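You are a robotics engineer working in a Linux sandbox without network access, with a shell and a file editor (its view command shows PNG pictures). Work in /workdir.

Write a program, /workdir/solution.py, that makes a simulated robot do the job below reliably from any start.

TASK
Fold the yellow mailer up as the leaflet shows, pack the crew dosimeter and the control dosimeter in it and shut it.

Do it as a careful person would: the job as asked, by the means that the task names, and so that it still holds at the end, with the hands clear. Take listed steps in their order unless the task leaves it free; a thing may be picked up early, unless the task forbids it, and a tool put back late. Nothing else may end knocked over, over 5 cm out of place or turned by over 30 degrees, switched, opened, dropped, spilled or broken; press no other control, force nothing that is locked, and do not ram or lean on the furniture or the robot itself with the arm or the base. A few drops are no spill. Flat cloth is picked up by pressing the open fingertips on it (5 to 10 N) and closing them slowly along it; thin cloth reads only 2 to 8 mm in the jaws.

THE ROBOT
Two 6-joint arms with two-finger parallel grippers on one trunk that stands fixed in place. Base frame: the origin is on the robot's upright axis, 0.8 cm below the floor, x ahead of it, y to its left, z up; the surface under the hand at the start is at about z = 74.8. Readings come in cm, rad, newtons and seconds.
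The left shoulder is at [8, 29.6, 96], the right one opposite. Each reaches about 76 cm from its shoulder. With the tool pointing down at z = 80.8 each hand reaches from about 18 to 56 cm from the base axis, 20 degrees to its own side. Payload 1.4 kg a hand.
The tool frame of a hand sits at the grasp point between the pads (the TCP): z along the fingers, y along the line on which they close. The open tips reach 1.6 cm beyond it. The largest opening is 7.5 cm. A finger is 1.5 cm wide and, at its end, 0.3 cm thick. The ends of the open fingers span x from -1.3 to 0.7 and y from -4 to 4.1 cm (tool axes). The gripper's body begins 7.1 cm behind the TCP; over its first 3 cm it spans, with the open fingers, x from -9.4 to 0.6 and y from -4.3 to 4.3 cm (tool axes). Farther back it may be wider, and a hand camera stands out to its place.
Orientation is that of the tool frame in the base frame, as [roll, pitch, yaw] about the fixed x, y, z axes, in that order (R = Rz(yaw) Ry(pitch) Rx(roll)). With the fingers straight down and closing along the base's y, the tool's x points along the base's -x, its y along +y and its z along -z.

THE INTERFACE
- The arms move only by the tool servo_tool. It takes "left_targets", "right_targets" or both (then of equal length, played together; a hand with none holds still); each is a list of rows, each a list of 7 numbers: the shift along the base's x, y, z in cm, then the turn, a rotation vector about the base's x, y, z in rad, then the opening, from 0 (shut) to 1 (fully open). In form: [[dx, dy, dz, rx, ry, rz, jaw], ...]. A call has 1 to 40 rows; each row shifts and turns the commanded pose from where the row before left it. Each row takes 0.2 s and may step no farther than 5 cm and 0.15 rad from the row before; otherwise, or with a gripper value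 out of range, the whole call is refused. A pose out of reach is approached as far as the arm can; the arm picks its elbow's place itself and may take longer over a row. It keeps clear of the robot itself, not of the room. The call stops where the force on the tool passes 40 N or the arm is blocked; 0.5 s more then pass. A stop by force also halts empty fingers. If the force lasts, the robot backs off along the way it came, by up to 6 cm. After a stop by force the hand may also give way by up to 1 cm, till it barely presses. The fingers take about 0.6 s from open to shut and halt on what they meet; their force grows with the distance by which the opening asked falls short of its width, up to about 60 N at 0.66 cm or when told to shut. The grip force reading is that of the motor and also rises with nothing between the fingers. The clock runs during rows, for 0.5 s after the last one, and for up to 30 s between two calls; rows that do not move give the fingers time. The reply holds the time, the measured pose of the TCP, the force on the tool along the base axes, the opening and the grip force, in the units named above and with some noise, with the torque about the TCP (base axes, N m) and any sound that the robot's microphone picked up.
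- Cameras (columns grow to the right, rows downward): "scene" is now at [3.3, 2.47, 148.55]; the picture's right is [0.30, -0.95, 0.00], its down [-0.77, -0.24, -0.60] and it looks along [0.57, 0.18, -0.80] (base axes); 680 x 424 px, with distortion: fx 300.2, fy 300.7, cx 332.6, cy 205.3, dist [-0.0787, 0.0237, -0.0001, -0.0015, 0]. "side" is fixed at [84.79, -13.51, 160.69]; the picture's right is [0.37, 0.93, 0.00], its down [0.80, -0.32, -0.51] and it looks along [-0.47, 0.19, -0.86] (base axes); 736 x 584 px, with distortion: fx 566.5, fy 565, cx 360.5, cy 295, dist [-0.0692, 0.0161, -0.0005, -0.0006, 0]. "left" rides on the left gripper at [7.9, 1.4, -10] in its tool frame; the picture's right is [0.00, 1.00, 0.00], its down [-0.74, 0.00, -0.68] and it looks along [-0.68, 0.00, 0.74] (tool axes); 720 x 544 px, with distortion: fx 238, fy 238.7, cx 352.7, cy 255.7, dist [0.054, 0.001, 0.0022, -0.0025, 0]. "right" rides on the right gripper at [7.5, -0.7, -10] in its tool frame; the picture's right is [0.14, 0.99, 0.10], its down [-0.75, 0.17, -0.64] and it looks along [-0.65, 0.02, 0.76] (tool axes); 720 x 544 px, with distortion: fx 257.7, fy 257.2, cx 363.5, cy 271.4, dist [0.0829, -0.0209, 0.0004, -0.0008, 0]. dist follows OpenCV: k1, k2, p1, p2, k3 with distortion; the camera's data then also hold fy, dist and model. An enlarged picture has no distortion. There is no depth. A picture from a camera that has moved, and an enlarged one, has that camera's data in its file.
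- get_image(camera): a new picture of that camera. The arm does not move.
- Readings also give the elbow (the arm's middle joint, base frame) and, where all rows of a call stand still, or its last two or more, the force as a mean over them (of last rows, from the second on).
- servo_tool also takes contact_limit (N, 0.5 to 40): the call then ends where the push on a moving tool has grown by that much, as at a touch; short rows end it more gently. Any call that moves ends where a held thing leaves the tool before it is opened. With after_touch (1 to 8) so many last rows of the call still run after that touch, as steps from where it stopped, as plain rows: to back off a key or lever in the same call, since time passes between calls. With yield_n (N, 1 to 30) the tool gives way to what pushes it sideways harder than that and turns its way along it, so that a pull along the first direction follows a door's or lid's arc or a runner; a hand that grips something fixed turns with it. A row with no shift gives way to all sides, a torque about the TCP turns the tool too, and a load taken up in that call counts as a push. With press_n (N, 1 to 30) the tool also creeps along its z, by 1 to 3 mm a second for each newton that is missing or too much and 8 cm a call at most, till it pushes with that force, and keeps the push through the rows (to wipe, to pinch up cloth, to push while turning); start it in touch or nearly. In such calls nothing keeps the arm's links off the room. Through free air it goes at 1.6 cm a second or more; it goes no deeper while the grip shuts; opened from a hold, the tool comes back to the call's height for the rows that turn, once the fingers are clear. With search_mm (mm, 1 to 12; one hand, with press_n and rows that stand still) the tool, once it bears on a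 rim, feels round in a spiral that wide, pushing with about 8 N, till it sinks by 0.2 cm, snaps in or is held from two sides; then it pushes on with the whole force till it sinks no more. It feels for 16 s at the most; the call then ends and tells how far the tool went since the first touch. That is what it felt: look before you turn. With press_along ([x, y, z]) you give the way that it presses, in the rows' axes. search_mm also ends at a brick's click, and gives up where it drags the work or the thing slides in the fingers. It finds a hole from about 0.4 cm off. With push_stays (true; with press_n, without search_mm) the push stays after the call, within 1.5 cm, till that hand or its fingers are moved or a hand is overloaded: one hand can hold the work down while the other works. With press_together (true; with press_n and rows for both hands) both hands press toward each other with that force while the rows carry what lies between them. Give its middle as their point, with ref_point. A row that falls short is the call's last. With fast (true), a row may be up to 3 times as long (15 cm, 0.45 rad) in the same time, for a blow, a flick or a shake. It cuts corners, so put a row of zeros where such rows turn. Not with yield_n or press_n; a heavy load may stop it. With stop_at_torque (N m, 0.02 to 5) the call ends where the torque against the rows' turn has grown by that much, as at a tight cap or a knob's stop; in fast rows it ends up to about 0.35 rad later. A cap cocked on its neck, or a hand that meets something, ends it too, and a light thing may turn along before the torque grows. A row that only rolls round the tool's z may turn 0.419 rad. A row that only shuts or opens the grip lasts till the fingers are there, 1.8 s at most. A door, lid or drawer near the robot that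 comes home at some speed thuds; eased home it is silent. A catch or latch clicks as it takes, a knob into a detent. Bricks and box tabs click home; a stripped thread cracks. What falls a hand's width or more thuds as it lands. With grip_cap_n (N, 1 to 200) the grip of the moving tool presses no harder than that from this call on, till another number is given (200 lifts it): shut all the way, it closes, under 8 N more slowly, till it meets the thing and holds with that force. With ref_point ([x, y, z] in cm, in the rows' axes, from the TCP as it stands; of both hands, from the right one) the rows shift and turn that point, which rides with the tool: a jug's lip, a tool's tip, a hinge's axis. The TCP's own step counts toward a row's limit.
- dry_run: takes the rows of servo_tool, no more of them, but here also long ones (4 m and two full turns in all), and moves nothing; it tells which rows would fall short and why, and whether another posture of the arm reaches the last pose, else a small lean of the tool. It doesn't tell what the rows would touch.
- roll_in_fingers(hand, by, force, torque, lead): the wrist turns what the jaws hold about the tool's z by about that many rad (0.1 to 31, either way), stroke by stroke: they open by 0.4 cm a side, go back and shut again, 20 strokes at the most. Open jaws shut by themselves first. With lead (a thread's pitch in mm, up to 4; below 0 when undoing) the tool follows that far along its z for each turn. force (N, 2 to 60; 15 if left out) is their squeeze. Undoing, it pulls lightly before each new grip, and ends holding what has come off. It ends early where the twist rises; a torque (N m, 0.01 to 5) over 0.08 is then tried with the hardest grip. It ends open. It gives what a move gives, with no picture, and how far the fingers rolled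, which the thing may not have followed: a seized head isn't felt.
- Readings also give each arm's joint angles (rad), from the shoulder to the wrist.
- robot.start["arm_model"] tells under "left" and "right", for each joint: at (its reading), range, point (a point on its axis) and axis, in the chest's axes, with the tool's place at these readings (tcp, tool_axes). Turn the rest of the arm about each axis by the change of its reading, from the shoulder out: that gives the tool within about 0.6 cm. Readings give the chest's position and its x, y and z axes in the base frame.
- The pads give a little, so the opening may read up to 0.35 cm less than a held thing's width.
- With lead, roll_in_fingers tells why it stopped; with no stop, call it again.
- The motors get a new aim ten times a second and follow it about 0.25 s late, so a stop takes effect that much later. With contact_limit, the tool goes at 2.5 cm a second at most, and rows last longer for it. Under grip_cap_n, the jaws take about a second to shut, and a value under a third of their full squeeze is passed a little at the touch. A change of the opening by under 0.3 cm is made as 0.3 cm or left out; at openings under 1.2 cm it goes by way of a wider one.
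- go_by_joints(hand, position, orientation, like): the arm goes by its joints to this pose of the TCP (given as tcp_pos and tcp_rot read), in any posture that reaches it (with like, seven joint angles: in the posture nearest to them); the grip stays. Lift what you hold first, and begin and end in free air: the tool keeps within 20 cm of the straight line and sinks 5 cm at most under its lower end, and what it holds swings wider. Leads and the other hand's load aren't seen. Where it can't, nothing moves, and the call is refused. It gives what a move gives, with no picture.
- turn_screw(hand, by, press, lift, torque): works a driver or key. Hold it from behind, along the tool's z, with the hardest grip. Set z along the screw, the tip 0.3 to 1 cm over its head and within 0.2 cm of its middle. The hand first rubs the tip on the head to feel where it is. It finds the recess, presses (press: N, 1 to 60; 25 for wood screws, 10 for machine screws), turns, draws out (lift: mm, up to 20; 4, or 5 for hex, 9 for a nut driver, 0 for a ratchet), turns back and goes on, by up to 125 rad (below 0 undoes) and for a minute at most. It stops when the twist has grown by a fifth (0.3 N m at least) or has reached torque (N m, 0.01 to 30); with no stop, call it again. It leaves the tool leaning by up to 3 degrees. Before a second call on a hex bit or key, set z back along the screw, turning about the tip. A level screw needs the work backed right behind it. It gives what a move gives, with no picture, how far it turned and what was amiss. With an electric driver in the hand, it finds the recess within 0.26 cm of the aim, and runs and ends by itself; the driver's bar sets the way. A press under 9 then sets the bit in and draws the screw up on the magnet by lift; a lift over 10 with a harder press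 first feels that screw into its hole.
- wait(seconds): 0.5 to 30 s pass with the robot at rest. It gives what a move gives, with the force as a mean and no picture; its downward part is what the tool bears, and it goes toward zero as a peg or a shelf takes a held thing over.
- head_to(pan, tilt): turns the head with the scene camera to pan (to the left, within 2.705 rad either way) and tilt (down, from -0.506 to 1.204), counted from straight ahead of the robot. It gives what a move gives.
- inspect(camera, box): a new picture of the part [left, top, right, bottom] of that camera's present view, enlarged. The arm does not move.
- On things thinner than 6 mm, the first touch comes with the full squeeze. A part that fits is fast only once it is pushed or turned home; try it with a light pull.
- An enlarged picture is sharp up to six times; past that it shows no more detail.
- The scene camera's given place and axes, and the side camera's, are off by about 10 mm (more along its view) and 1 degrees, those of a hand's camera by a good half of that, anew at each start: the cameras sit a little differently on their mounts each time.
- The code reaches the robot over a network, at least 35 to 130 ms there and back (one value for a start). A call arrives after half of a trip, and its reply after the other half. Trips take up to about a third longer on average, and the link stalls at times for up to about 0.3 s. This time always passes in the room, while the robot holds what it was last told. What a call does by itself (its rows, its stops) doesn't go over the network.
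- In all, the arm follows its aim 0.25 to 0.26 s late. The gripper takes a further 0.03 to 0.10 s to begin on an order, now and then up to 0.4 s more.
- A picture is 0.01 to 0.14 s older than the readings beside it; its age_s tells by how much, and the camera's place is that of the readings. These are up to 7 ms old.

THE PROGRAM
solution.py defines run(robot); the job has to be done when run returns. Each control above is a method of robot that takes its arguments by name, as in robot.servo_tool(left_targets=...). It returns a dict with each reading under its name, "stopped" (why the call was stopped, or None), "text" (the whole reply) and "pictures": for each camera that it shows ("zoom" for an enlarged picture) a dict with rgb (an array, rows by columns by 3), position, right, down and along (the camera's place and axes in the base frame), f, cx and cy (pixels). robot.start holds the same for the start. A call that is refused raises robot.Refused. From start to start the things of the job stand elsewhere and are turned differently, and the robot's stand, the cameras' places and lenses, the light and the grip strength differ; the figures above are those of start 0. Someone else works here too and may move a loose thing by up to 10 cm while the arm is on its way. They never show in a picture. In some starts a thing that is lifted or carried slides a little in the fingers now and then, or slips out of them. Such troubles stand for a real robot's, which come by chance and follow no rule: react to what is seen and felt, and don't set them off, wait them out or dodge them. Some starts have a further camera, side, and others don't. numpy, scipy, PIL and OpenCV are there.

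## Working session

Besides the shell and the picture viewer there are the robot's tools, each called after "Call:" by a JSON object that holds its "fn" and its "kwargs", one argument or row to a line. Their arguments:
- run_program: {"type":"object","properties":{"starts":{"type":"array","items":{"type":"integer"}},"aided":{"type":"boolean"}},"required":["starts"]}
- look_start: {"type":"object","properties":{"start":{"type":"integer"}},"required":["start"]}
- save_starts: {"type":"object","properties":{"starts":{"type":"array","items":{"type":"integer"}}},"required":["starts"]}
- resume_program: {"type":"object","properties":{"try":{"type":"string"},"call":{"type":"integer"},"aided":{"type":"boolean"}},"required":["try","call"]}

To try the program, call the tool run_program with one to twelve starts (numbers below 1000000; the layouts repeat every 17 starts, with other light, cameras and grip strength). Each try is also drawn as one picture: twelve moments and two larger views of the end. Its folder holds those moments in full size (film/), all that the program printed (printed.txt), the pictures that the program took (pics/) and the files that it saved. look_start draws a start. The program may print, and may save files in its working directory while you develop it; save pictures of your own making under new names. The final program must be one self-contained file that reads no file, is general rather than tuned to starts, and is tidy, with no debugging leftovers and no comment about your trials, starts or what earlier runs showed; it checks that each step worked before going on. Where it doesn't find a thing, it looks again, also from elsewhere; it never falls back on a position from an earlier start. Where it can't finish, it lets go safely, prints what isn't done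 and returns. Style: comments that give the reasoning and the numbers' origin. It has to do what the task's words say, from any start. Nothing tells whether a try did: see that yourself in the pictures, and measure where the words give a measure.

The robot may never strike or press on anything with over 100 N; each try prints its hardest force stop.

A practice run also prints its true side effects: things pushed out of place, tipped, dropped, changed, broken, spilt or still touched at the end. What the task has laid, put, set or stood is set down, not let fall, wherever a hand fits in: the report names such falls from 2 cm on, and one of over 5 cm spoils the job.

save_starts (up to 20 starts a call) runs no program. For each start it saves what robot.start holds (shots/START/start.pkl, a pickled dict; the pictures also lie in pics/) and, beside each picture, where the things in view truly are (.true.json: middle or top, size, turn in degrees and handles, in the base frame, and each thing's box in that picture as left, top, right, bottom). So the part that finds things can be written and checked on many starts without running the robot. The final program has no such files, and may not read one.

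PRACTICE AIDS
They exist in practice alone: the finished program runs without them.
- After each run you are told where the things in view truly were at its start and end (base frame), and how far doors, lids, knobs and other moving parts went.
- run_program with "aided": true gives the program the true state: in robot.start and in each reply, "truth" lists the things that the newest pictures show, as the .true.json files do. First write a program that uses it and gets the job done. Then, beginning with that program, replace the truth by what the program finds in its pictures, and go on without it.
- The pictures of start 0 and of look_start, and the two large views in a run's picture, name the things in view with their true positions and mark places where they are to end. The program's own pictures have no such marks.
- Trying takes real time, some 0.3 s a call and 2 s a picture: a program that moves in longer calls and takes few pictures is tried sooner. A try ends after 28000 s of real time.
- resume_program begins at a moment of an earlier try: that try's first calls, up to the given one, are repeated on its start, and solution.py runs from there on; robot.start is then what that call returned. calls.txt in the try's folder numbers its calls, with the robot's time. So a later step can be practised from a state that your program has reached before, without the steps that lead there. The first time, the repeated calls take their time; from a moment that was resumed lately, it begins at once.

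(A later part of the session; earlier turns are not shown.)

```bash
cd /workdir/dev && cat job1.py job3.py
```

```text
    # ------------------------------------------------------------ ears and side walls
    # The light mailer slides at any touch, so one hand holds its front wall while the other folds.

    def grip_front(self, s, gap=0, up=0, out=0, push=0):
        """Hand s across the front wall, near its own end and leaning out of the other hand's way."""
        L, W, H = self.sizes
        return self.frame().at(s, (L / 2 - 3.5, -W / 2 - 0.05 - out, H - 2.7 + up), 36, 1, -90, gap, push=-push * Z)

    def take_front(self, s):
        """Pinches the front wall, sets it upright and brings the mailer square before the robot."""
        if self.holder == (s, 'front') and self.holds(s):
            return
        self.let_go()
        rig, box = self.rig, self.look(dict(STANDING, front=10))
        out = (box['H'] - 1.5) * cosd(box['front'])
        rig.move({s: [self.grip_front(s, 5, up, out) for up in (5, 0.3)]})
        closing = [self.grip_front(s, 5 * k, 0.3, out * (0.4 + 0.6 * k)) for k in np.linspace(1, 0, 6)]
        self.pinch(s, closing, FULL_GRIP, 'front wall')
        self.holder, up = (s, 'front'), rig.pose(s).pos[2] - self.grip_front(s).pos[2]
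        box.update(x=self.home[0], y=self.home[1], yaw=-90, front=89)
        rig.move({s: self.grip_front(s, up=up, push=2)}, speed=5, hold=0.4)
        box = self.look(STANDING)
        require(np.hypot(box['x'] - self.home[0], box['y'] - self.home[1]) < 3, 'the mailer has not come along')

    def fold_ears(self, s):
        """Sweeps a fingertip round each ear's crease till the ear lies nearly on its wall."""
        self.take_front(-s)
        rig, (L, W, H), frame = self.rig, self.sizes, self.frame()

        def back(a, r=0.46 * W - 1.6, behind=0):
            # Low on the ear, or the push would fold the back wall instead.
            z, pitch, spin = (np.interp(a, (70, 160), ends) for ends in ((1, 1.5), (25, 36), (15, 30)))
            u, v = r * cosd(a) + 0.4 * sind(a), r * sind(a) - 0.6 * cosd(a)  # beside the ear by half a fingertip
            return frame.at(s, (L / 2 - 0.22 + u, W / 2 + behind - v, z + 0.15 * behind), 46, pitch, spin)

        def front(a, r=3.2, z=H - 2.6):
            u, v = r * cosd(a) + 0.6 * sind(a), r * sind(a) - 0.4 * cosd(a)
            return frame.at(s, (L / 2 - 0.22 + u, v - W / 2, z), 36, -5, -90)

        rig.move({s: [moved(back(0, 10), 3 * Z), back(0, 8, 2.7), back(0, behind=2.7)]})
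        rig.move({s: [back(a) for a in range(4, 165, 20)]}, speed=6)
        rig.wait(SET)
        rig.move({s: [back(a) for a in (140, 115, 90)] + [back(35, 7)]}, speed=8)
        rig.move({s: [front(25, 10, 4), front(-15, 8.5), front(-30, 4)]})
        rig.move({s: [front(a) for a in range(0, 169, 24)]}, speed=6, hold=3)
        rig.move({s: [front(a) for a in (140, 115, 90)] + [front(35, 8), self.aside(s)]}, speed=10, hold=0.2)
        ears = ('back ear', s), ('front ear', s)
        box = self.look({**STANDING, **dict.fromkeys(ears, 10)}, dict.fromkeys(ears, 88),
                        scan=dict.fromkeys(ears, range(-8, 90, 12)))
        require(min(box[ear] for ear in ears) > 65, f'a {HAND[s]} ear does not stay folded')

    def under_side(self, s, r, angle):
        """A fingertip under the side flap, r from its crease."""
        lean, pitch = (np.interp(angle, (25, 92), ends) for ends in ((50, 40), (20, 32)))
        return self.frame().at(s, polar(self.box['L'] / 2, -1, r, angle, 0.3), lean, pitch)

    def raise_side(self, s):
        """Lifts the mailer by its front wall, gets a finger under the side flap and stands that up."""
        self.take_front(-s)
        rig, held, end = self.rig, self.rig.aim[-s], 2 * self.box['H'] + 0.4
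        rig.move({-s: moved(held, 4.5 * Z + 0.7 * X), s: self.under_side(s, end + 3, 9)})
        rig.move({s: [self.under_side(s, end + 2, 5), self.under_side(s, end - 2, 8)]}, speed=6)
        rig.move({-s: held, s: self.under_side(s, end - 2, 22)}, speed=6)
        require(self.holds(-s), 'the front wall has slipped from the jaws')
        rig.move({s: [self.under_side(s, end - 2, a) for a in (40, 60, 78, 92)]}, speed=8, hold=4)
        rig.move({s: [self.under_side(s, end + beyond, a) for beyond, a in ((-2, 70), (-2, 40), (3, 30))]}, speed=8)
        if ('inner', -s) not in self.box:  # once a side is locked, it keeps the back wall upright
            self.nudge_back(s)
        outer, top = ('outer', s), ('top', s)
        box = self.look({**STANDING, outer: 10, top: 10}, {outer: 45, top: 5}, scan={outer: range(0, 80, 10)})
        require(box[outer] > 28, f'the {HAND[s]} side flap does not stay up')

    def nudge_back(self, s):
        """Tips the back wall upright from behind a wing: if it leans back, its ear stands higher than the side wall."""
        L, W, H = self.sizes

        def at(out, behind):
            return self.frame().at(s, (L / 2 + H - 3.2 + out, W / 2 + behind, H + W / 2), 58, 25)

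        self.rig.move({s: [at(9, -3), at(4, 0), at(4, 5), at(0, 5)]})
        self.rig.move({s: [at(0, -0.3), at(0, 2.5)]}, speed=4)
        self.rig.move({s: [at(5, 2.5), self.aside(s)]}, hold=0.2)

    def lean_lid(self, s):
        """Bends the lid back a little, so that its wing clears the side flap and the box lies open for packing."""
        self.take_front(-s)
        L, W, H = self.sizes

        def at(a, out=0):
            return self.frame().at(s, (L / 2 - 2.5 + out, W / 2 - 0.5, H) + 0.7 * W * forward(a), 40, 28, -90)

        self.rig.move({s: [at(25, 8), at(25)]})
        self.rig.move({s: [at(0), at(-17), at(-32)]}, speed=6, hold=1)
        self.rig.move({s: [at(-10), at(20), at(25, 8), self.aside(s)]}, hold=0.2)
        self.look(dict(PLACE, lid=8, tuck=5), dict(back=89, lid=-5))
        require(self.closed < 5, 'the lid still leans over the box')

    def roll_side(self, s):
        """With the outer finger behind the wall, the inner one rolls the flap over it and down, ending in a pinch."""
        self.take_front(-s)
        rig, (L, _, H), frame = self.rig, self.sizes, self.frame()
        outer, top, inner, r = ('outer', s), ('top', s), ('inner', s), H - 1.8

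        def over(a, lean, gap=None, force=2, up=0):
            place = (L / 2 - 0.3 - r * sind(a) + 0.3 * cosd(a), -1, H + 0.2 + r * cosd(a) + 0.15 * sind(a) + up)
            gap = gap or (r * sind(a) + 0.8) / cosd(lean)
            return frame.at(s, place, lean, 32, gap=gap, finger=1, push=-force * outward(a))

        def seat(lean, force):
            return frame.at(s, (L / 2 - 0.3, -1, H + 1 - r), lean, 32, push=-force * Z)

        if self.box.get(inner, 0) < 20:
            rig.move({s: [self.under_side(s, 2 * H + beyond, 25) for beyond in (4, -1.6)]})
            rig.move({s: [self.under_side(s, 2 * H - 1.6, a) for a in (40, 60, 78, 92)]}, speed=8)
            start = [over(10, 35, 4), over(30, 30, 5.5)]
        else:  # rolled before, it has stayed curled
            start = [moved(over(55, 25, 5.8), -s * out * Y) for out in (2 * H + 2, H)]
        rig.move({s: start + [over(55, 25, 5.8), over(80, 22, 5.6)]}, speed=5, grip_cap_n=FULL_GRIP)
        rig.move({s: [over(100, 15), over(120, 7), over(140, 0, force=0)]}, speed=4)
        # The tabs scrape on the floor short of their slots. Pinched leaning inward and then straightened,
        # the double wall lifts them over it; leaned inward again and pressed, it drives them in, each with a click.
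        rig.clicks = 0
        for inward in -8, -12, -16:
            rig.move({s: over(156, inward, force=0, up=0.7)}, speed=4)
            rig.move({s: seat(inward, 0)}, speed=4, hold=1.6, grip_cap_n=20)
            for lean in -3, 2, 7:
                if lean < 7 or rig.reading(s).gap > 0.9:  # the double wall is 0.6 thick
                    rig.move({s: seat(lean, 2)}, speed=4, hold=0.4)
            for lean in -6, -12, -17, -22:
                if rig.clicks < 2:
                    rig.move({s: seat(lean, 7)}, speed=4, hold=0.4)
            if rig.clicks >= 2:
                break
        rig.move({s: seat(-4, 6)}, speed=4)
        free = self.eased(s)._replace(gap=2.5)
        rig.move({s: [rig.aim[s]._replace(gap=1.5), free, moved(free, 4 * Z - 1.5 * X), self.aside(s)]}, hold=0.2)
        box = self.look({**STANDING, outer: 8, inner: 10}, dict.fromkeys((outer, top, inner), 90 if rig.clicks else 45),
                        scan={outer: (45, 60, 75, 90)})
        require(box[outer] > 78, f'the {HAND[s]} tabs are not in their slots')

# The steps, in the leaflet's order.
STEPS = [('find the mailer', Job.survey),
         ('make room', Job.make_room),
         ('slide the blank within reach', Job.slide),
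         ('fold the front and back walls', Job.fold_walls),
         ('turn the mailer round', Job.turn_round),
         ('fold the right ears', Job.fold_ears, RIGHT),
         ('fold the left ears', Job.fold_ears, LEFT),
         ('raise the left wall', Job.raise_side, LEFT),
         ('lock the left wall', Job.roll_side, LEFT),
         ('lean the lid back', Job.lean_lid, RIGHT),
         ('raise the right wall', Job.raise_side, RIGHT),
         ('lock the right wall', Job.roll_side, RIGHT),
         ('pack the crew dosimeter', Job.pack, 'crew'),
         ('pack the control dosimeter', Job.pack, 'control'),
         ('fold the right wing', Job.fold_wing, RIGHT),
         ('fold the left wing', Job.fold_wing, LEFT),
         ('fold the tuck flap', Job.fold_tuck, RIGHT),
         ('shut the lid', Job.shut_lid, RIGHT)]
TRIES = 3


def run(robot):
    job = Job(robot)
    for i, (_, step, *arguments) in enumerate(STEPS):
        for _ in range(TRIES):
            try:
                step(job, *arguments)
                break
            except (Failed, robot.Refused) as trouble:
                print(f'Letting go: {trouble}.')
                job.stand_back()
        else:
            print('Not done: ' + ', '.join(what for what, *_ in STEPS[i:]) + '.')
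            return
    print('The mailer is folded, packed and shut.')
```

```bash
cd /workdir/dev && cat job2.py
```

```text
    # ------------------------------------------------------------ packing

    def grip_brick(self, s, frame, up=0, gap=0, place=(0, 0), lean=0):
        """The jaws on a dosimeter's long sides, pitched so that in the box they clear both front wall and lid."""
        return frame.at(s, (place[0], place[1] - 1.3, 0.7 + up), lean, 29, gap=gap)

    def approach(self, brick):
        """The best way to take a dosimeter: the joints' leeway, the hand, and the frame along the dosimeter."""
        ways = [(s, Frame(*brick.foot, yaw)) for s in SIDES for yaw in (brick.yaw - 90, brick.yaw + 90)
                if cosd(yaw + 90) > -0.25 and s * brick.foot[1] < 5]
        return max(((min(leeway(s, self.grip_brick(s, frame, up)) for up in (0, 6)), s, frame) for s, frame in ways),
                   key=lambda way: way[0])

    def carry(self, name, brick):
        """Lays a dosimeter in its half of the box; ends early where it has been moved or slips from the jaws."""
        rig, (L, _, H), half = self.rig, self.sizes, self.halves[name]
        _, s, frame = self.approach(brick)

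        def loaded():
            return rig.aim[s].gap == 0 and 3.5 < rig.reading(s).gap < 6

        def inside(z, v=0, gap=0):
            return self.grip_brick(s, self.frame(), up + z, gap, (s * half * (width / 2 + 0.55), v), -7 * s * half)

        def beside(z):
            return self.grip_brick(s, self.frame(), z, place=(L / 2 + 9, 0))

        def set_down(path):
            rig.move({s: path}, speed=5)
            free = self.eased(s)._replace(gap=width + 0.9)
            rig.move({s: free}, hold=0.4)
            rig.move({s: moved(free, 2.5 * Z)}, speed=10)

        rig.move({s: self.grip_brick(s, frame, 6, 7.5)}, speed=15, hold=0.4)
        near = find_dosimeter(self.eyes.hand(s), name, self.table, self.box['z'], self.hue)
        if near and np.linalg.norm(near.foot - brick.foot) < 2 and abs(sind(near.yaw - brick.yaw)) < 0.2:
            frame.origin = near.foot
            rig.move({s: [self.grip_brick(s, frame, up, 7.5) for up in (3.5, 0)]}, speed=6)
            rig.move({s: self.grip_brick(s, frame)}, hold=1, grip_cap_n=20)
        width, up = rig.reading(s).gap, frame.place(s, rig.tip(s))[2] - 0.7
        try:
            if loaded():  # low over the table, so that it would not fall far
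                rig.move({s: [self.grip_brick(s, frame, 1.8), beside(1.8)]}, speed=10, hold=0.2)
            if loaded():
                self.look(PLACE)
                rig.move({s: [beside(H + 2.8), inside(H + 2.8)]}, speed=10)
                if loaded():
                    set_down([inside(0.8), inside(0.45, 0.3)])
                rig.move({s: [inside(H, -2, 2), beside(H + 2)]}, speed=10)
        finally:
            if loaded():
                set_down([self.eased(s)._replace(pos=np.r_[rig.pose(s).pos[:2], beside(up + 0.3).pos[2]])])
        rig.move({s: self.lifted(s, 2) + [self.parked(s)]}, speed=15, hold=0.2)

    def packed(self, name):
        """Whether a quarter or more of the dosimeter's top, of some 40 square cm, shows over the box's floor."""
        box = self.look(dict(PLACE, lid=8, tuck=8))
        coloured = from_above(self.views[0], tint(self.views[0], name, self.hue), box['z'] + THICK) > 0.1
        return (coloured & drawn([corners(box)['floor']])).sum() * CELL ** 2 > 10

    def pack(self, name):
        self.let_go()
        if not self.halves:
            half = 1 if self.dosimeter('crew').foot[1] < self.dosimeter('control').foot[1] else -1
            self.halves = dict(crew=half, control=-half)
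        for _ in range(6):
            if self.packed(name):
                return
            brick = self.dosimeter(name)
            side = brick.foot[1] - self.box['y']
            # The hand needs 20 between it and the box's middle, and its camera has to stay ahead of the robot's beam.
            if self.approach(brick)[0] > 0.15 and abs(side) > 20 and brick.foot[0] > BEAM + 18:
                self.carry(name, brick)
            else:
                self.shove(brick, (max(41, self.free(-30, 30)[0] + 7), self.box['y'] + 29 * np.sign(side)))
        raise Failed(f'the {name} dosimeter does not get into the box')

    # ------------------------------------------------------------ the lid

    @property
    def closed(self):
        """The lid's angle from upright."""
        return self.box['back'] + self.box['lid'] - 90

    def lid_frame(self, closed=0):
        """The frame that has the lid upright over the back wall, when it is in fact closed by that angle."""
        _, W, H = self.sizes
        frame = self.frame()
        frame.origin += H * cosd(self.box['back']) * frame.axes[:, 1]
        return frame.swung((0, W / 2, H), closed)

    def take_lid(self, s):
        """Comes down over the tuck flap and pinches the lid's upper edge, drawing it 10 degrees forward into reach."""
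        self.let_go()
        self.look(dict(PLACE, lid=8, tuck=5), dict(front=90, back=89))
        L, W, H = self.sizes

        def at(up, opened):
            place = (L / 2 - 4 + 1.5 * up, W / 2 + opened * W * sind(10 - self.closed), H + W - 2 + up)
            return self.lid_frame(10).at(s, place, 48, 0, -90, 5 * opened)

        self.rig.move({s: [at(4, 1), at(0, 1)]})
        self.pinch(s, [at(0, opened) for opened in (0.7, 0.35, 0)], FULL_GRIP, 'lid')
        self.holder = s, 'lid'
        self.look(dict(PLACE, lid=5), dict(lid=11, tuck=0))

    def fold_wing(self, s):
        """Sweeps a fingertip round the wing's crease, as for the ears, while the other hand holds the lid."""
        self.take_lid(-s)
        rig, (L, W, H), frame, wing = self.rig, self.sizes, self.lid_frame(self.closed), ('wing', s)

        def at(a, r=H - 2.2):
            u, v = r * cosd(a) + 0.6 * sind(a), r * sind(a) - 0.4 * cosd(a)
            return frame.at(s, (L / 2 - 0.82 + u, W / 2 - v, H + 0.58 * W), 58, np.interp(a, (20, 150), (-5, 30)), -90)

        rig.move({s: [at(-10, 11), at(-18, 7), at(-45, H - 1.4)]})
        rig.move({s: [at(a) for a in range(0, 169, 24)]}, speed=6)
        rig.wait(SET - 2)
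        rig.move({s: [at(a) for a in (140, 115, 90)] + [at(35, 8), self.aside(s)]}, speed=10, hold=0.2)
        box = self.look({**PLACE, 'lid': 5, wing: 10}, {wing: 92}, scan={wing: range(0, 110, 12)})
        require(box[wing] > 75, f'the {HAND[s]} wing does not stay folded')

    def fold_tuck(self, s):
        """Pinches the tuck flap and bends it past square. The wrist tips by 75 degrees; the lid leans back for more."""
        self.take_front(-s)
        rig, (L, W, H) = self.rig, self.sizes

        def at(closed, tipped, up=0, gap=0):
            frame = self.lid_frame(closed).swung((0, W / 2, H + W - 0.2), tipped - closed)
            return frame.at(s, (L / 2 - 6.5 + up, W / 2, H + W + 1.1 + up), 32, 0, -90, gap)

        tipped = max(10, self.closed + self.box['tuck'])
        above = at(self.closed, tipped, 5, 5)
        rig.move({s: [moved(above, -8 * s * Y), above, at(self.closed, tipped, 0, 5)]})
        self.pinch(s, at(self.closed, tipped), FULL_GRIP, 'tuck flap')
        rig.move({s: [at(-15, max(tipped, 25)), at(-40, 55), at(-42, 75)]}, speed=6, hold=2)
        # The lid is drawn forward again as far as the wrist allows, and let go about where both creases rest.
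        closed = max((c for c in range(-15, 25, 5) if min(leeway(s, at(c, c + 48, up)) for up in (0, 4.5)) > 0.12),
                     default=-20)
        rig.move({s: [at(-20, 60), at(closed, closed + 48)]}, speed=6, hold=1)
        leaving = [at(closed - 12, closed + 44, up, gap) for up, gap in ((0, 0), (0, 4), (4.5, 4))]
        rig.move({s: leaving + [self.aside(s)]}, hold=0.2)
        expected = dict(back=89, lid=closed - 18, tuck=60)
        box = self.look(dict(PLACE, lid=10, tuck=10), expected, scan=dict(tuck=(0, 30, 60)))
        require(box['tuck'] > 45, 'the tuck flap does not stay folded')

    def view_lid(self, s):
        """Measures the lid from the side, by a hand's camera: from above, a half open lid has a shut one's outline."""
        self.rig.move({s: self.frame().at(s, (self.box['L'] / 2 + 12, 0, 5), 32, 0, -90, 7.5)}, hold=0.4)
        self.look(dict(PLACE, lid=10, tuck=12), scan=dict(lid=range(-10, 91, 10), tuck=(30, 60, 90)), hand=s)

    def astride(self, s, closed, folded, push=(0, 0, 0), off=0.1):
        """The jaws astride the tuck flap's crease, one fingertip on the flap and the other on or over the lid."""
        _, W, H = self.sizes
        crease = (0, W / 2, H + 0.3) + (W - 0.2) * forward(closed)  # a leaning fingertip's corner hangs 0.3 lower
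        on_flap = crease + 2.6 * forward(closed + folded) + off * forward(closed + folded - 90)
        _, v, z = crease - 3.2 * forward(closed) + off * forward(closed - 90) - on_flap
        frame, gap = self.lid_frame().swung(on_flap, max(-5, np.degrees(np.arctan2(z, v)))), min(np.hypot(v, z), 5.2)
        aim = reachable(s, [frame.at(s, on_flap + gap / 2 * Y, lean, 0, -90, gap) for lean in range(36, 67, 6)])
        return aim._replace(push=self.frame().axes @ push)

    def shut_lid(self, s):
        """One finger lowers the lid while the other steers the tuck flap in behind the front wall."""
        self.let_go()
        self.view_lid(-s)
        rig, (_, W, H) = self.rig, self.sizes

        def clearing(by):
            """How far the lid is closed when the flap, hanging straight down, clears the front wall by that much."""
            return np.degrees(np.arccos((H - 0.55 + by) / (W - 0.2)))

        def stop(behind, out=0, up=0, push=0):
            """The other hand's fingertip behind the back wall, to take the push on the flap."""
            place = (out - 0.5, W / 2 + 0.4 + behind, H - 1.6 + up)
            return self.lid_frame().at(-s, place, 42, 0, -90, push=-push * Y)

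        start = self.astride(s, self.closed, self.box['tuck'], off=2)
        rig.move({s: [moved(start, Z - 12 * s * Y), start]})
        for closed, folded in zip(np.linspace(self.closed, clearing(3), 4), (62, 70, 76, 80)):
            rig.move({s: self.astride(s, closed, folded, -Z)}, speed=6)
        rig.move({-s: [stop(3, 14, 3), stop(3), stop(1.5)]})
        rig.move({-s: stop(0)}, speed=4)
        for by, tipped in (2.3, 150), (1.6, 168), (1, 184), (0, 186), (-1.1, 184):
            steering = self.astride(s, clearing(by), tipped - clearing(by), (0, 2.5, -1.5))
            rig.move({s: steering, -s: stop(0, push=2.5)}, speed=4)
        for by, folded in (-1.4, 60), (-2, 30), (-3, 15):  # the flap's finger swings out over the front wall
            rig.move({s: self.astride(s, clearing(by), folded, -2 * Z), -s: stop(0.3)}, speed=4)
        rig.move({s: self.astride(s, 90, 0, -6 * Z)}, speed=3)
        rig.wait(SET + 3)
        rig.move({s: self.lifted(s, 4) + [self.aside(s)], -s: [stop(2), stop(2, 2, 4), self.aside(-s)]}, speed=6)
        self.box.update(lid=90, tuck=90)
        self.view_lid(-s)
        require(self.closed > 84, 'the lid does not stay shut')
        rig.move({hand: self.parked(hand) for hand in SIDES})
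```

```bash
cd /workdir/dev && cat see.py eyes.py
```

```text
# ---------------------------------------------------------------- the mailer's shape

def blank(L, W, H):
    """The flat blank of a mailer L long, W deep and H high, in the proportions that its pictures show.

    x runs to the mailer's right and y toward its lid, from the middle of its floor. Each panel
    has the panel that it hangs on, a point on that crease, the way out from there, and its outline.
    """
    def both(half):
        return half + [(-x, y) for x, y in half[::-1]]

    a, b, c = L / 2, W / 2, L / 2 - 0.82
    lid, tuck = b + H, b + H + W - 0.2
    end, ear = tuck + H - 0.55, 0.46 * W
    corner = [(a - 3.47 + 2.2 * cosd(t), end - 2.2 + 2.2 * sind(t)) for t in (0, 22, 45, 68, 90)]
    notch = [(1.1 * sind(t), -lid + 1.1 * cosd(t)) for t in (18, 54, 90)]
    panels = {'floor': (None, (0, 0), (0, 1), both([(a, -b), (a, b)])),
              'front': ('floor', (0, -b), (0, -1), both(notch + [(a - .22, -lid), (a - .22, -b)])),
              'back': ('floor', (0, b), (0, 1), both([(a - .22, b), (a - .22, lid)])),
              'lid': ('back', (0, lid), (0, 1), both([(c, lid), (c, tuck)])),
              'tuck': ('lid', (0, tuck), (0, 1), both([(a - 1.27, tuck)] + corner))}
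    ears = [(0, .25), (ear - .4, .25), (ear, .65), (ear, .65 * H), (.55 * ear, H - .35), (0, H - .2)]
    wing = [(0, .15), (.325, .06 * W), (.53, .125 * W), (.735, .235 * W), (1, .44 * W), (1, W - 2.3), (0, W - .65)]
    for s in SIDES:
        for name, parent, x0, outline in (
                ('front ear', 'front', a - .22, [(x, -b - y) for x, y in ears]),
                ('back ear', 'back', a - .22, [(x, b + y) for x, y in ears]),
                ('wing', 'lid', c, [(x * (H - .85), lid + y) for x, y in wing]),
                ('outer', 'floor', a, [(0, -b), (H, -b), (H, b), (0, b)]),
                ('top', ('outer', s), a + H, [(0, .2 - b), (.52, .2 - b), (.52, b - .2), (0, b - .2)]),
                ('inner', ('top', s), a + H + .52, [(0, .25 - b), (H - .1, .58 - b), (H - .1, b - .58), (0, b - .25)])):
            panels[name, s] = (parent, (s * x0, 0), (s, 0), [(s * (x0 + x), y) for x, y in outline])
    return panels


def corners(state):
    """Each panel's corners in the base frame. The state holds the sizes L, W, H, the floor's place x, y, z, its
    yaw, its tilt about the back crease, and under each panel's name the angle by which that one is folded."""
    R = rot(Z, state['yaw'])
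    tilted = R @ rot(X, -state.get('tilt', 0))
    frames = {None: (tilted, [state[k] for k in 'xyz'] + (R - tilted)[:, 1] * state['W'] / 2)}
    result = {}
    for name, (parent, crease, way, outline) in blank(state['L'], state['W'], state['H']).items():
        R0, t0 = frames[parent]
        R = R0 @ rot((way[1], -way[0], 0), state[name]) if name in state else R0
        frames[name] = R, t0 + (R0 - R)[:, :2] @ crease
        result[name] = np.array(outline) @ R[:, :2].T + frames[name][1]
    return result


# ---------------------------------------------------------------- seeing

class View:
    """A picture with its camera. The rows of axes are the picture's right, its down and the way that it looks."""

    def __init__(self, picture):
        self.rgb = np.asarray(picture['rgb'], np.uint8)
        self.pos = np.array(picture['position'], float)
        self.axes = Rotation.from_matrix([picture[k] for k in ('right', 'down', 'along')]).as_matrix()
        self.focal = np.array([picture['f'], picture.get('fy', picture['f'])])
        self.centre = np.array([picture['cx'], picture['cy']])
        self.dist = np.array(picture.get('dist', np.zeros(5)), float)
        self.size = np.array(self.rgb.shape[1::-1])
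        self.hidden = np.zeros(self.rgb.shape[:2], np.uint8)
        self.doubt = (1.5, 1.5)  # cm and degrees by which the camera may be off
        # The share of red and green that blue lacks: the same on lit and on shaded card.
        red, green, blue = np.moveaxis(cv2.GaussianBlur(self.rgb.astype('f4'), (0, 0), 0.8), 2, 0)
        self.yellow = (np.minimum(red, green) - blue) / (np.minimum(red, green) + 15)

    def shifted(self, shift):
        return self.pos + shift[:3], self.axes @ turn(np.radians(shift[3:])).T

    def project(self, points, shift=np.zeros(6)):
        """Pixels of points, and whether each is near enough to the axis (within 66 degrees) for the lens's model."""
        pos, axes = self.shifted(shift)
        x, y, z = axes @ (np.atleast_2d(points) - pos).T
        depth = np.maximum(z, 0.45 * np.hypot(x, y) + 1e-6)
        x, y = x / depth, y / depth
        k1, k2, p1, p2, k3 = self.dist
        r2 = x * x + y * y
        gain = 1 + r2 * (k1 + r2 * (k2 + r2 * k3)) + 2 * (p1 * y + p2 * x)
        return self.centre + self.focal * np.c_[x * gain + p2 * r2, y * gain + p1 * r2], z >= depth

    def sample(self, image, pixels, mode=cv2.INTER_LINEAR):
        pixels = np.clip(pixels, -9, 9999).astype('f4').reshape(len(pixels), -1, 2)
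        return cv2.remap(image, pixels[..., 0], pixels[..., 1], mode).squeeze()

    def hide(self, shapes):
        """Marks what these convex shapes (the robot's parts) may cover."""
        for points in shapes:
            pixels, seen = self.project(points)
            if seen.sum() > 2:
                cv2.fillConvexPoly(self.hidden, cv2.convexHull(pixels[seen].astype('i4')), 1)
        self.hidden = cv2.dilate(self.hidden, np.ones((9, 9)))

    def rim(self, panels):
        """Points on the card's outline against the background: as weights on its corners, as pixels, and their
        outward normals in the picture."""
        points = np.vstack(list(panels.values()))
        cover, found, first = np.zeros_like(self.hidden), [], 0
        for ring in panels.values():
            counts = 1 + (np.linalg.norm(np.roll(ring, -1, 0) - ring, axis=1) / 0.45).astype(int)
            edge = np.repeat(np.arange(len(ring)), counts)
            share = np.concatenate([np.arange(n) / n for n in counts])[:, None]
            start, end = np.eye(len(points))[first + edge], np.eye(len(points))[first + (edge + 1) % len(ring)]
            cv2.fillPoly(cover, [np.round(self.project((start + share * (end - start)) @ points)[0]).astype('i4')], 1)
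            weights = start + (share + 0.5 / counts[edge, None]) * (end - start)
            pixels, seen = self.project(weights @ points)
            along = self.project((weights + 1e-3 * (end - start)) @ points)[0] - pixels
            normals = along[:, ::-1] * [-1, 1] / (np.linalg.norm(along, axis=1)[:, None] + 1e-12)
            found.append((weights[seen], pixels[seen], normals[seen]))
            first += len(ring)
        weights, pixels, normals = (np.concatenate(part) for part in zip(*found))
        if len(pixels) < 2:
            return weights[:0], pixels[:0], normals[:0]
        # An edge belongs to the outline where card covers one side of it and not the other.
        near = self.sample(cover, pixels[:, None] + normals[:, None] * np.c_[[-5, -2.5, 2.5, 5]], cv2.INTER_NEAREST)
        side = (near.astype(int) @ [1, 1, -1, -1] / 2).astype(int)
        keep = ((side != 0) & (self.sample(self.hidden, pixels, cv2.INTER_NEAREST) == 0)
                & (np.minimum(pixels, self.size - pixels).min(1) > 6))
        return weights[keep], pixels[keep], (normals * side[:, None])[keep]

    def edges(self, pixels, normals, reach):
        """Where, within reach pixels along each normal, yellow ends; and whether it does so clearly."""
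        steps = np.arange(-reach - 1.5, reach + 1.6, 0.5)
        probes = np.clip(pixels[:, None] + normals[:, None] * steps[:, None], 0, self.size - 1)
        profile = self.sample(self.yellow, probes).reshape(len(pixels), -1)
        drop, steps = profile[:, :-6] - profile[:, 6:], steps[3:-3]
        drop *= self.sample(self.hidden, probes[:, 3:-3], cv2.INTER_NEAREST).reshape(drop.shape) == 0
        best = (np.minimum(drop, 0.25 + 0.2 * drop) * (1 - 0.3 * abs(steps) / reach)).argmax(1)
        peak = drop[np.arange(len(drop)), best][:, None]
        weight = np.maximum(drop - 0.6 * peak, 1e-9) * (abs(steps - steps[best, None]) < 3)
        return pixels + normals * (weight @ steps / weight.sum(1))[:, None], peak[:, 0] > 0.13

    def overlap(self, state):
        """How many more yellow pixels than others the mailer's silhouette covers."""
        cover = np.zeros_like(self.hidden)
        for ring in corners(state).values():
            cv2.fillPoly(cover, [np.round(self.project(ring)[0]).astype('i4')], 1)
        card = np.percentile(self.yellow, 96)
        return np.sign(self.yellow[cover > self.hidden] - 0.65 * card).sum()

    def support(self, state, within=1.5):
        """On how many of the outline's points the picture agrees to within so many pixels, and how many are in view."""
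        _, pixels, normals = self.rim(corners(state))
        if len(pixels) < 2:
            return 0, 0
        found, clear = self.edges(pixels, normals, within + 2)
        return (clear & (np.linalg.norm(found - pixels, axis=1) < within)).sum(), len(pixels)


def fit(views, state, doubts, reaches):
    """Draws the model's outline onto the card's edges in the views, searching less far each round.

    doubts names the entries of the state that may change, and by about how much.
    The cameras give way too, as far as their own doubt allows. Returns the new state and the cameras' shifts.
    """
    names = list(doubts)
    sigma = np.concatenate([list(doubts.values())] + [np.repeat(view.doubt, 3) for view in views])
    cameras = [(view.pos, view.axes) for view in views]

    def unpack(x):
        x = x * sigma
        return {**state, **{k: state.get(k, 0) + d for k, d in zip(names, x)}}, x[len(names):].reshape(-1, 6)

    def misses(points, shifts):
        return np.concatenate([np.zeros(0)] + [((views[i].project(weights @ points, shifts[i])[0] - found) * normals).sum(1)
                                               for i, weights, found, normals in matches])

    x = np.zeros(len(sigma))
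    for reach in reaches:
        now, shifts = unpack(x)
        panels, matches = corners(now), []
        for i, view in enumerate(views):
            view.pos, view.axes = view.shifted(shifts[i])
            weights, pixels, normals = view.rim(panels)
            if len(pixels):
                found, clear = view.edges(pixels, normals, reach)
                matches.append((i, weights[clear], found[clear], normals[clear]))
            view.pos, view.axes = cameras[i]
        for _ in range(3):
            points = np.vstack(list(corners(unpack(x)[0]).values()))
            miss, slopes = misses(points, unpack(x)[1]), []
            for k, step in enumerate(1e-3 * np.eye(len(x))):
                now, shifts = unpack(x + step)
                slopes.append(1e3 * (misses(np.vstack(list(corners(now).values())) if k < len(names) else points, shifts) - miss))
            # Edges far from the model count less and less: they belong to something else.
            slopes, weight = np.array(slopes), 0.25 / (max(0.7, reach / 4) ** 2 + miss ** 2)
            x -= np.linalg.solve(slopes * weight @ slopes.T + np.eye(len(x)), slopes @ (weight * miss) + x)
    return unpack(x)


BEAM = 17  # the robot's own shoulder beam ends here, a hand above the table
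THICK = 1.8  # a dosimeter's height
Brick = namedtuple('Brick', 'foot yaw length width')
CELL = 0.4
PLAN = np.dstack(np.meshgrid(np.arange(0, 96, CELL), np.arange(-72, 72, CELL), indexing='ij'))  # x, y of a map of the table


def from_above(view, image, z):
    """An image of the view, drawn on the map as if all in it lay at the height z."""
    points = np.c_[PLAN.reshape(-1, 2), np.full(PLAN.size // 2, z)]
    return view.sample(image, view.project(points)[0].reshape(PLAN.shape))


def cell(point):
    return tuple(np.clip(np.round((point[:2] - PLAN[0, 0]) / CELL), 0, np.array(PLAN.shape[:2]) - 1).astype(int))


def drawn(rings):
    """The cells of the map that these polygons cover."""
    cover = np.zeros(PLAN.shape[:2], np.uint8)
    for ring in rings:
        cv2.fillPoly(cover, [np.round((np.array(ring)[:, :2] - PLAN[0, 0])[:, ::-1] / CELL).astype('i4')], 1)
    return cover


def depth_in(region):
    """How far each cell lies inside a region of the map."""
    return CELL * cv2.distanceTransform(region.astype(np.uint8), cv2.DIST_L2, 5)


def find_mailer(view, state, doubts, yaws):
    """Slides and turns the mailer's silhouette over the map till it covers most yellow and least else."""
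    yellow = from_above(view, view.yellow, state['z'])
    card = np.sort(yellow.ravel())[-int(200 / CELL ** 2)]  # however it is folded, more card than this shows
    votes = np.clip((yellow / card - 0.7) * 6, -1, 1).astype('f4')
    guesses = []
    for yaw in yaws:
        shadows = [view.pos + (ring - view.pos) * (state['z'] - view.pos[2]) / (ring[:, 2:] - view.pos[2])
                   for ring in corners({**state, 'x': 40, 'y': 0, 'yaw': yaw}).values()]
        stencil = drawn(shadows)[20:180, 100:260].astype('f4')  # 32 cm each way from that place
        stencil -= 0.7 * cv2.GaussianBlur(stencil, (0, 0), 5) * (stencil == 0)
        score = cv2.filter2D(votes, -1, stencil, borderType=cv2.BORDER_CONSTANT)
        x, y = PLAN[np.unravel_index(score.argmax(), score.shape)]
        guesses.append((score.max(), {**state, 'x': x, 'y': y, 'yaw': yaw}))
    peaks = [g for g, a, b in zip(guesses, guesses[1:] + guesses, guesses[-1:] + guesses) if g[0] >= max(a[0], b[0])]
    fits = [fit([view], guess, dict(doubts, x=3, y=3, yaw=6), (10, 8, 5, 3, 2))[0]
            for _, guess in sorted(peaks, key=lambda g: -g[0])[:4]]
    return max(fits, key=lambda found: view.support(found)[0])


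def find_table(view, state):
    """The table on the map: the even surface that borders on the blank, out to its edges and to the leaflet."""
    shade = np.log(cv2.GaussianBlur(view.rgb.astype('f4'), (0, 0), 1.2) + 10)
    slope = from_above(view, np.hypot(*np.gradient(shade, axis=(0, 1))).max(2), state['z'])
    shade, cover = from_above(view, shade, state['z']), drawn(corners(state).values())
    free = (cover == 0) & (PLAN[..., 0] > BEAM + 3) & (shade[..., 0] > 0)
    border = free & (cv2.dilate(cover, np.ones((19, 19))) > 0)
    even = free & (slope < max(0.018, 2.5 * np.percentile(slope[border], 25)))
    labels = cv2.connectedComponents(cv2.erode(even.astype(np.uint8), np.ones((5, 5))), connectivity=4)[1]
    names, counts = np.unique(labels[border & (labels > 0)], return_counts=True)
    if not len(names):
        raise Failed('the table is not seen')
    usual = np.median(shade[labels == names[counts.argmax()]], axis=0)
    alike = [k for k in names if abs(np.median(shade[labels == k], axis=0) - usual).max() < 0.3]
    bare = cv2.dilate(np.isin(labels, alike).astype(np.uint8), np.ones((9, 9)))
    # The table goes on under the blank and the dosimeters, but not where the blank overhangs it.
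    hull = cv2.fillConvexPoly(np.zeros_like(bare), cv2.convexHull(cv2.findNonZero(bare)), 1)
    return hull & cv2.morphologyEx(bare | cover, cv2.MORPH_CLOSE, np.ones((45, 45)))


def tint(view, name, card_hue):
    """Above 0 where a pixel has the colour of the orange (crew) or the blue (control) dosimeter."""
    red, green, blue = np.moveaxis(cv2.GaussianBlur(view.rgb.astype('f4'), (0, 0), 0.7) + 8, 2, 0)
    if name == 'crew':  # in any light its green / red is about 0.7 of the card's
        return np.minimum(0.85 - green / red / card_hue, 0.6 - blue / red)
    return np.minimum(0.62 - red / blue, 0.85 - green / blue)


def find_dosimeter(view, name, table, z, card_hue):
    """That dosimeter, lying on the table at the height z; None if it is not in the view."""
    colour = tint(view, name, card_hue)
    found = []
    for ring in cv2.findContours((colour > 0).astype(np.uint8), cv2.RETR_EXTERNAL, cv2.CHAIN_APPROX_NONE)[0]:
        rays = np.c_[cv2.undistortPoints((ring - view.centre) / view.focal, np.eye(3), view.dist)[:, 0], np.ones(len(ring))] @ view.axes
        if len(ring) < 30 or rays[:, 2].max() > -0.2:
            continue
        # A brick's plan is what its outline has in common when cast on the planes of its foot and of its top.
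        area, plan = cv2.intersectConvexConvex(*(cv2.convexHull((view.pos + rays * (h - view.pos[2]) / rays[:, 2:])[:, :2].astype('f4'))
                                                 for h in (z + 0.2, z + THICK - 0.2)))
        if area < 15:
            continue
        middle, (a, b), yaw = cv2.minAreaRect(plan)
        inside = cv2.drawContours(np.zeros(colour.shape, np.uint8), [ring], 0, 1, -1) > 0
        if 6 < max(a, b) < 11 and 2.2 < min(a, b) < 6.6 and area > 0.7 * a * b and (drawn([plan[:, 0]]) & table).any():
            found.append((np.percentile(colour[inside], 70), Brick(np.array([*middle, z]), yaw + 90 * (b > a), max(a, b), min(a, b))))
    strength, brick = max(found, key=lambda f: f[0], default=(0, None))
    return brick if strength > 0.07 else None

def hand_shapes(s, q, gap):
    """Convex lumps of points that hold an arm's fingers, palm, motor, camera and links."""
    pos, R, _, places = arm_at(s, q)
    lumps = [[(x, side * (gap / 2 + y), z) for x, z, thick in ((.7, 1.7, .3), (-.6, 1.7, .3), (.7, -1, .8), (.7, -6, 2.7), (-9, -6, 2.7))
              for y in (0, thick)] for side in SIDES]
    lumps += [list(product((-10, -5, .8), (-5, 0, 5), (-5.5, -9))), list(product((-8.5, -1), (-3, 3), (-9, -20))),
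              list(product((-2, 10.5), (-2, 2), (-10, -13.5)))]
    cube = np.array(list(product((-4, 4), repeat=3)))
    return [pos + np.array(lump) @ R.T for lump in lumps] + [np.r_[a + cube, b + cube] for a, b in zip(places[1:4], places[2:])]


def relative(state, pos, axes):
    """A camera's place and axes in the mailer's frame."""
    R = rot(Z, state['yaw'])
    return R.T @ (pos - [state[k] for k in 'xyz']), axes @ R


class Eyes:
    """Takes pictures whose cameras' places are corrected, and learns these corrections and the joints' offsets."""

    def __init__(self, rig):
        self.rig, self.robot = rig, rig.robot
        self.mounts = {s: np.zeros(6) for s in SIDES}
        self.head, self.whole = np.zeros(6), None
        self.trusted = False

    def finish(self, view, own=None):
        for s in SIDES:
            view.hide(hand_shapes(s, self.rig.joints(s), self.rig.reading(s).gap)[:3 if s == own else None])
        return view

    def scene(self, point=None, radius=0):
        """The head camera's whole picture, or an enlarged one of what lies within radius of a point."""
        if point is None:
            picture = self.whole = self.robot.get_image(camera='scene')['pictures']['scene']
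        else:
            whole = View(self.whole)
            middle = np.clip(whole.project(point, self.head)[0][0], 0, whole.size)
            half = radius * whole.focal / np.linalg.norm(point - whole.pos)
            box = np.r_[np.maximum(middle - half, 0), np.minimum(middle + half, whole.size)]
            picture = self.robot.inspect(camera='scene', box=box.astype(int).tolist())['pictures']['zoom']
        view = View(picture)
        view.pos, view.axes = view.shifted(self.head)
        if self.trusted:
            view.doubt = (0.1, 0.05)
        return self.finish(view)

    def hand(self, s):
        view, read = View(self.robot.get_image(camera=HAND[s])['pictures'][HAND[s]]), self.rig.reading(s)
        view.arm = s, self.rig.joints(s) - self.rig.offsets[s], read.rot.T @ (view.pos - read.pos), view.axes @ read.rot
        view.pos, view.axes = self.camera(view.arm, self.rig.offsets[s], self.mounts[s])
        view.doubt = (0.2, 0.4) if self.trusted else (2, 3)
        return self.finish(view, s)

    @staticmethod
    def camera(arm, offsets, mount):
        s, q, place, axes = arm
        pos, R = arm_at(s, q + offsets)[:2]
        return pos + R @ (place + mount[:3]), axes @ (R @ turn(np.radians(mount[3:]))).T

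    @staticmethod
    def resect(view, state):
        """Where the camera truly stood, in the frame of the flat blank that it shows; None if that is not clear."""
        start, tries = (view.pos, view.axes), []
        for nod in (0, 0), (5, 0), (-5, 0), (0, 5), (0, -5), (7, 7), (7, -7), (-7, 7), (-7, -7):
            view.pos, view.axes = view.shifted(np.r_[0, 0, 0, nod @ view.axes[:2]])
            for reaches in (30, 22, 14), (8, 4, 2):
                view.pos, view.axes = view.shifted(fit([view], state, {}, reaches)[1][0])
            hits, seen = view.support(state)
            tries.append((hits, seen, view.pos, view.axes))
            view.pos, view.axes = start
            if hits > max(60, 0.75 * seen):
                break
        hits, seen, pos, axes = max(tries, key=lambda t: t[0])
        return relative(state, pos, axes) if hits > max(60, 0.55 * seen) else None

    def calibrate(self, state, scene, sightings):
        """Finds the joints' offsets, the cameras' mounts, and the blank's true place and scale, that together explain
        where the cameras stood over the blank. scene and sightings pair views with their resections."""
        # What to expect of each unknown: the blank's x, y, z, yaw and scale, then each arm's offsets and mount.
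        sigma = np.r_[3, 3, 2, 3, 0.03, np.tile(np.r_[np.radians([1, 1.5, 1.5, 2, 1.5, 1]), [0.6] * 6], 2)]

        def unpack(x):
            x = x * sigma
            R = rot(Z, state['yaw'] + x[3])
            return x, dict(zip(SIDES, x[5:].reshape(2, 2, 6))), lambda pos, axes: (
                x[:3] + [state[k] for k in 'xyz'] + (1 + x[4]) * R @ pos, axes @ R.T)

        def head(placed):
            pos, axes = placed(*scene[1])
            return np.r_[pos - scene[0].pos, np.degrees(rotvec(axes.T @ scene[0].axes))]

        def misses(x):
            _, arms, placed = unpack(x)
            rows = [x, head(placed) / 1.5]
            for view, resection in sightings:
                (pos, axes), (true_pos, true_axes) = self.camera(view.arm, *arms[view.arm[0]]), placed(*resection)
                # Compared 15 cm ahead of the lens, where the fingertips are; the joints' play leaves 0.17 cm and 0.3 degrees.
                rows += [(pos + 15 * axes[2] - true_pos - 15 * true_axes[2]) / 0.17, np.degrees(rotvec(axes.T @ true_axes)) / 0.3]
            return np.concatenate(rows)

        x, arms, placed = unpack(least_squares(misses, np.zeros(len(sigma)), loss='soft_l1', f_scale=2.5, xtol=1e-4).x)
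        for s in SIDES:
            self.rig.offsets[s], self.mounts[s] = arms[s]
        self.head, self.trusted = head(placed), True
        return {**{k: state[k] + d for k, d in zip(('x', 'y', 'z', 'yaw'), x)}, **{k: state[k] * (1 + x[4]) for k in 'LWH'}}
```

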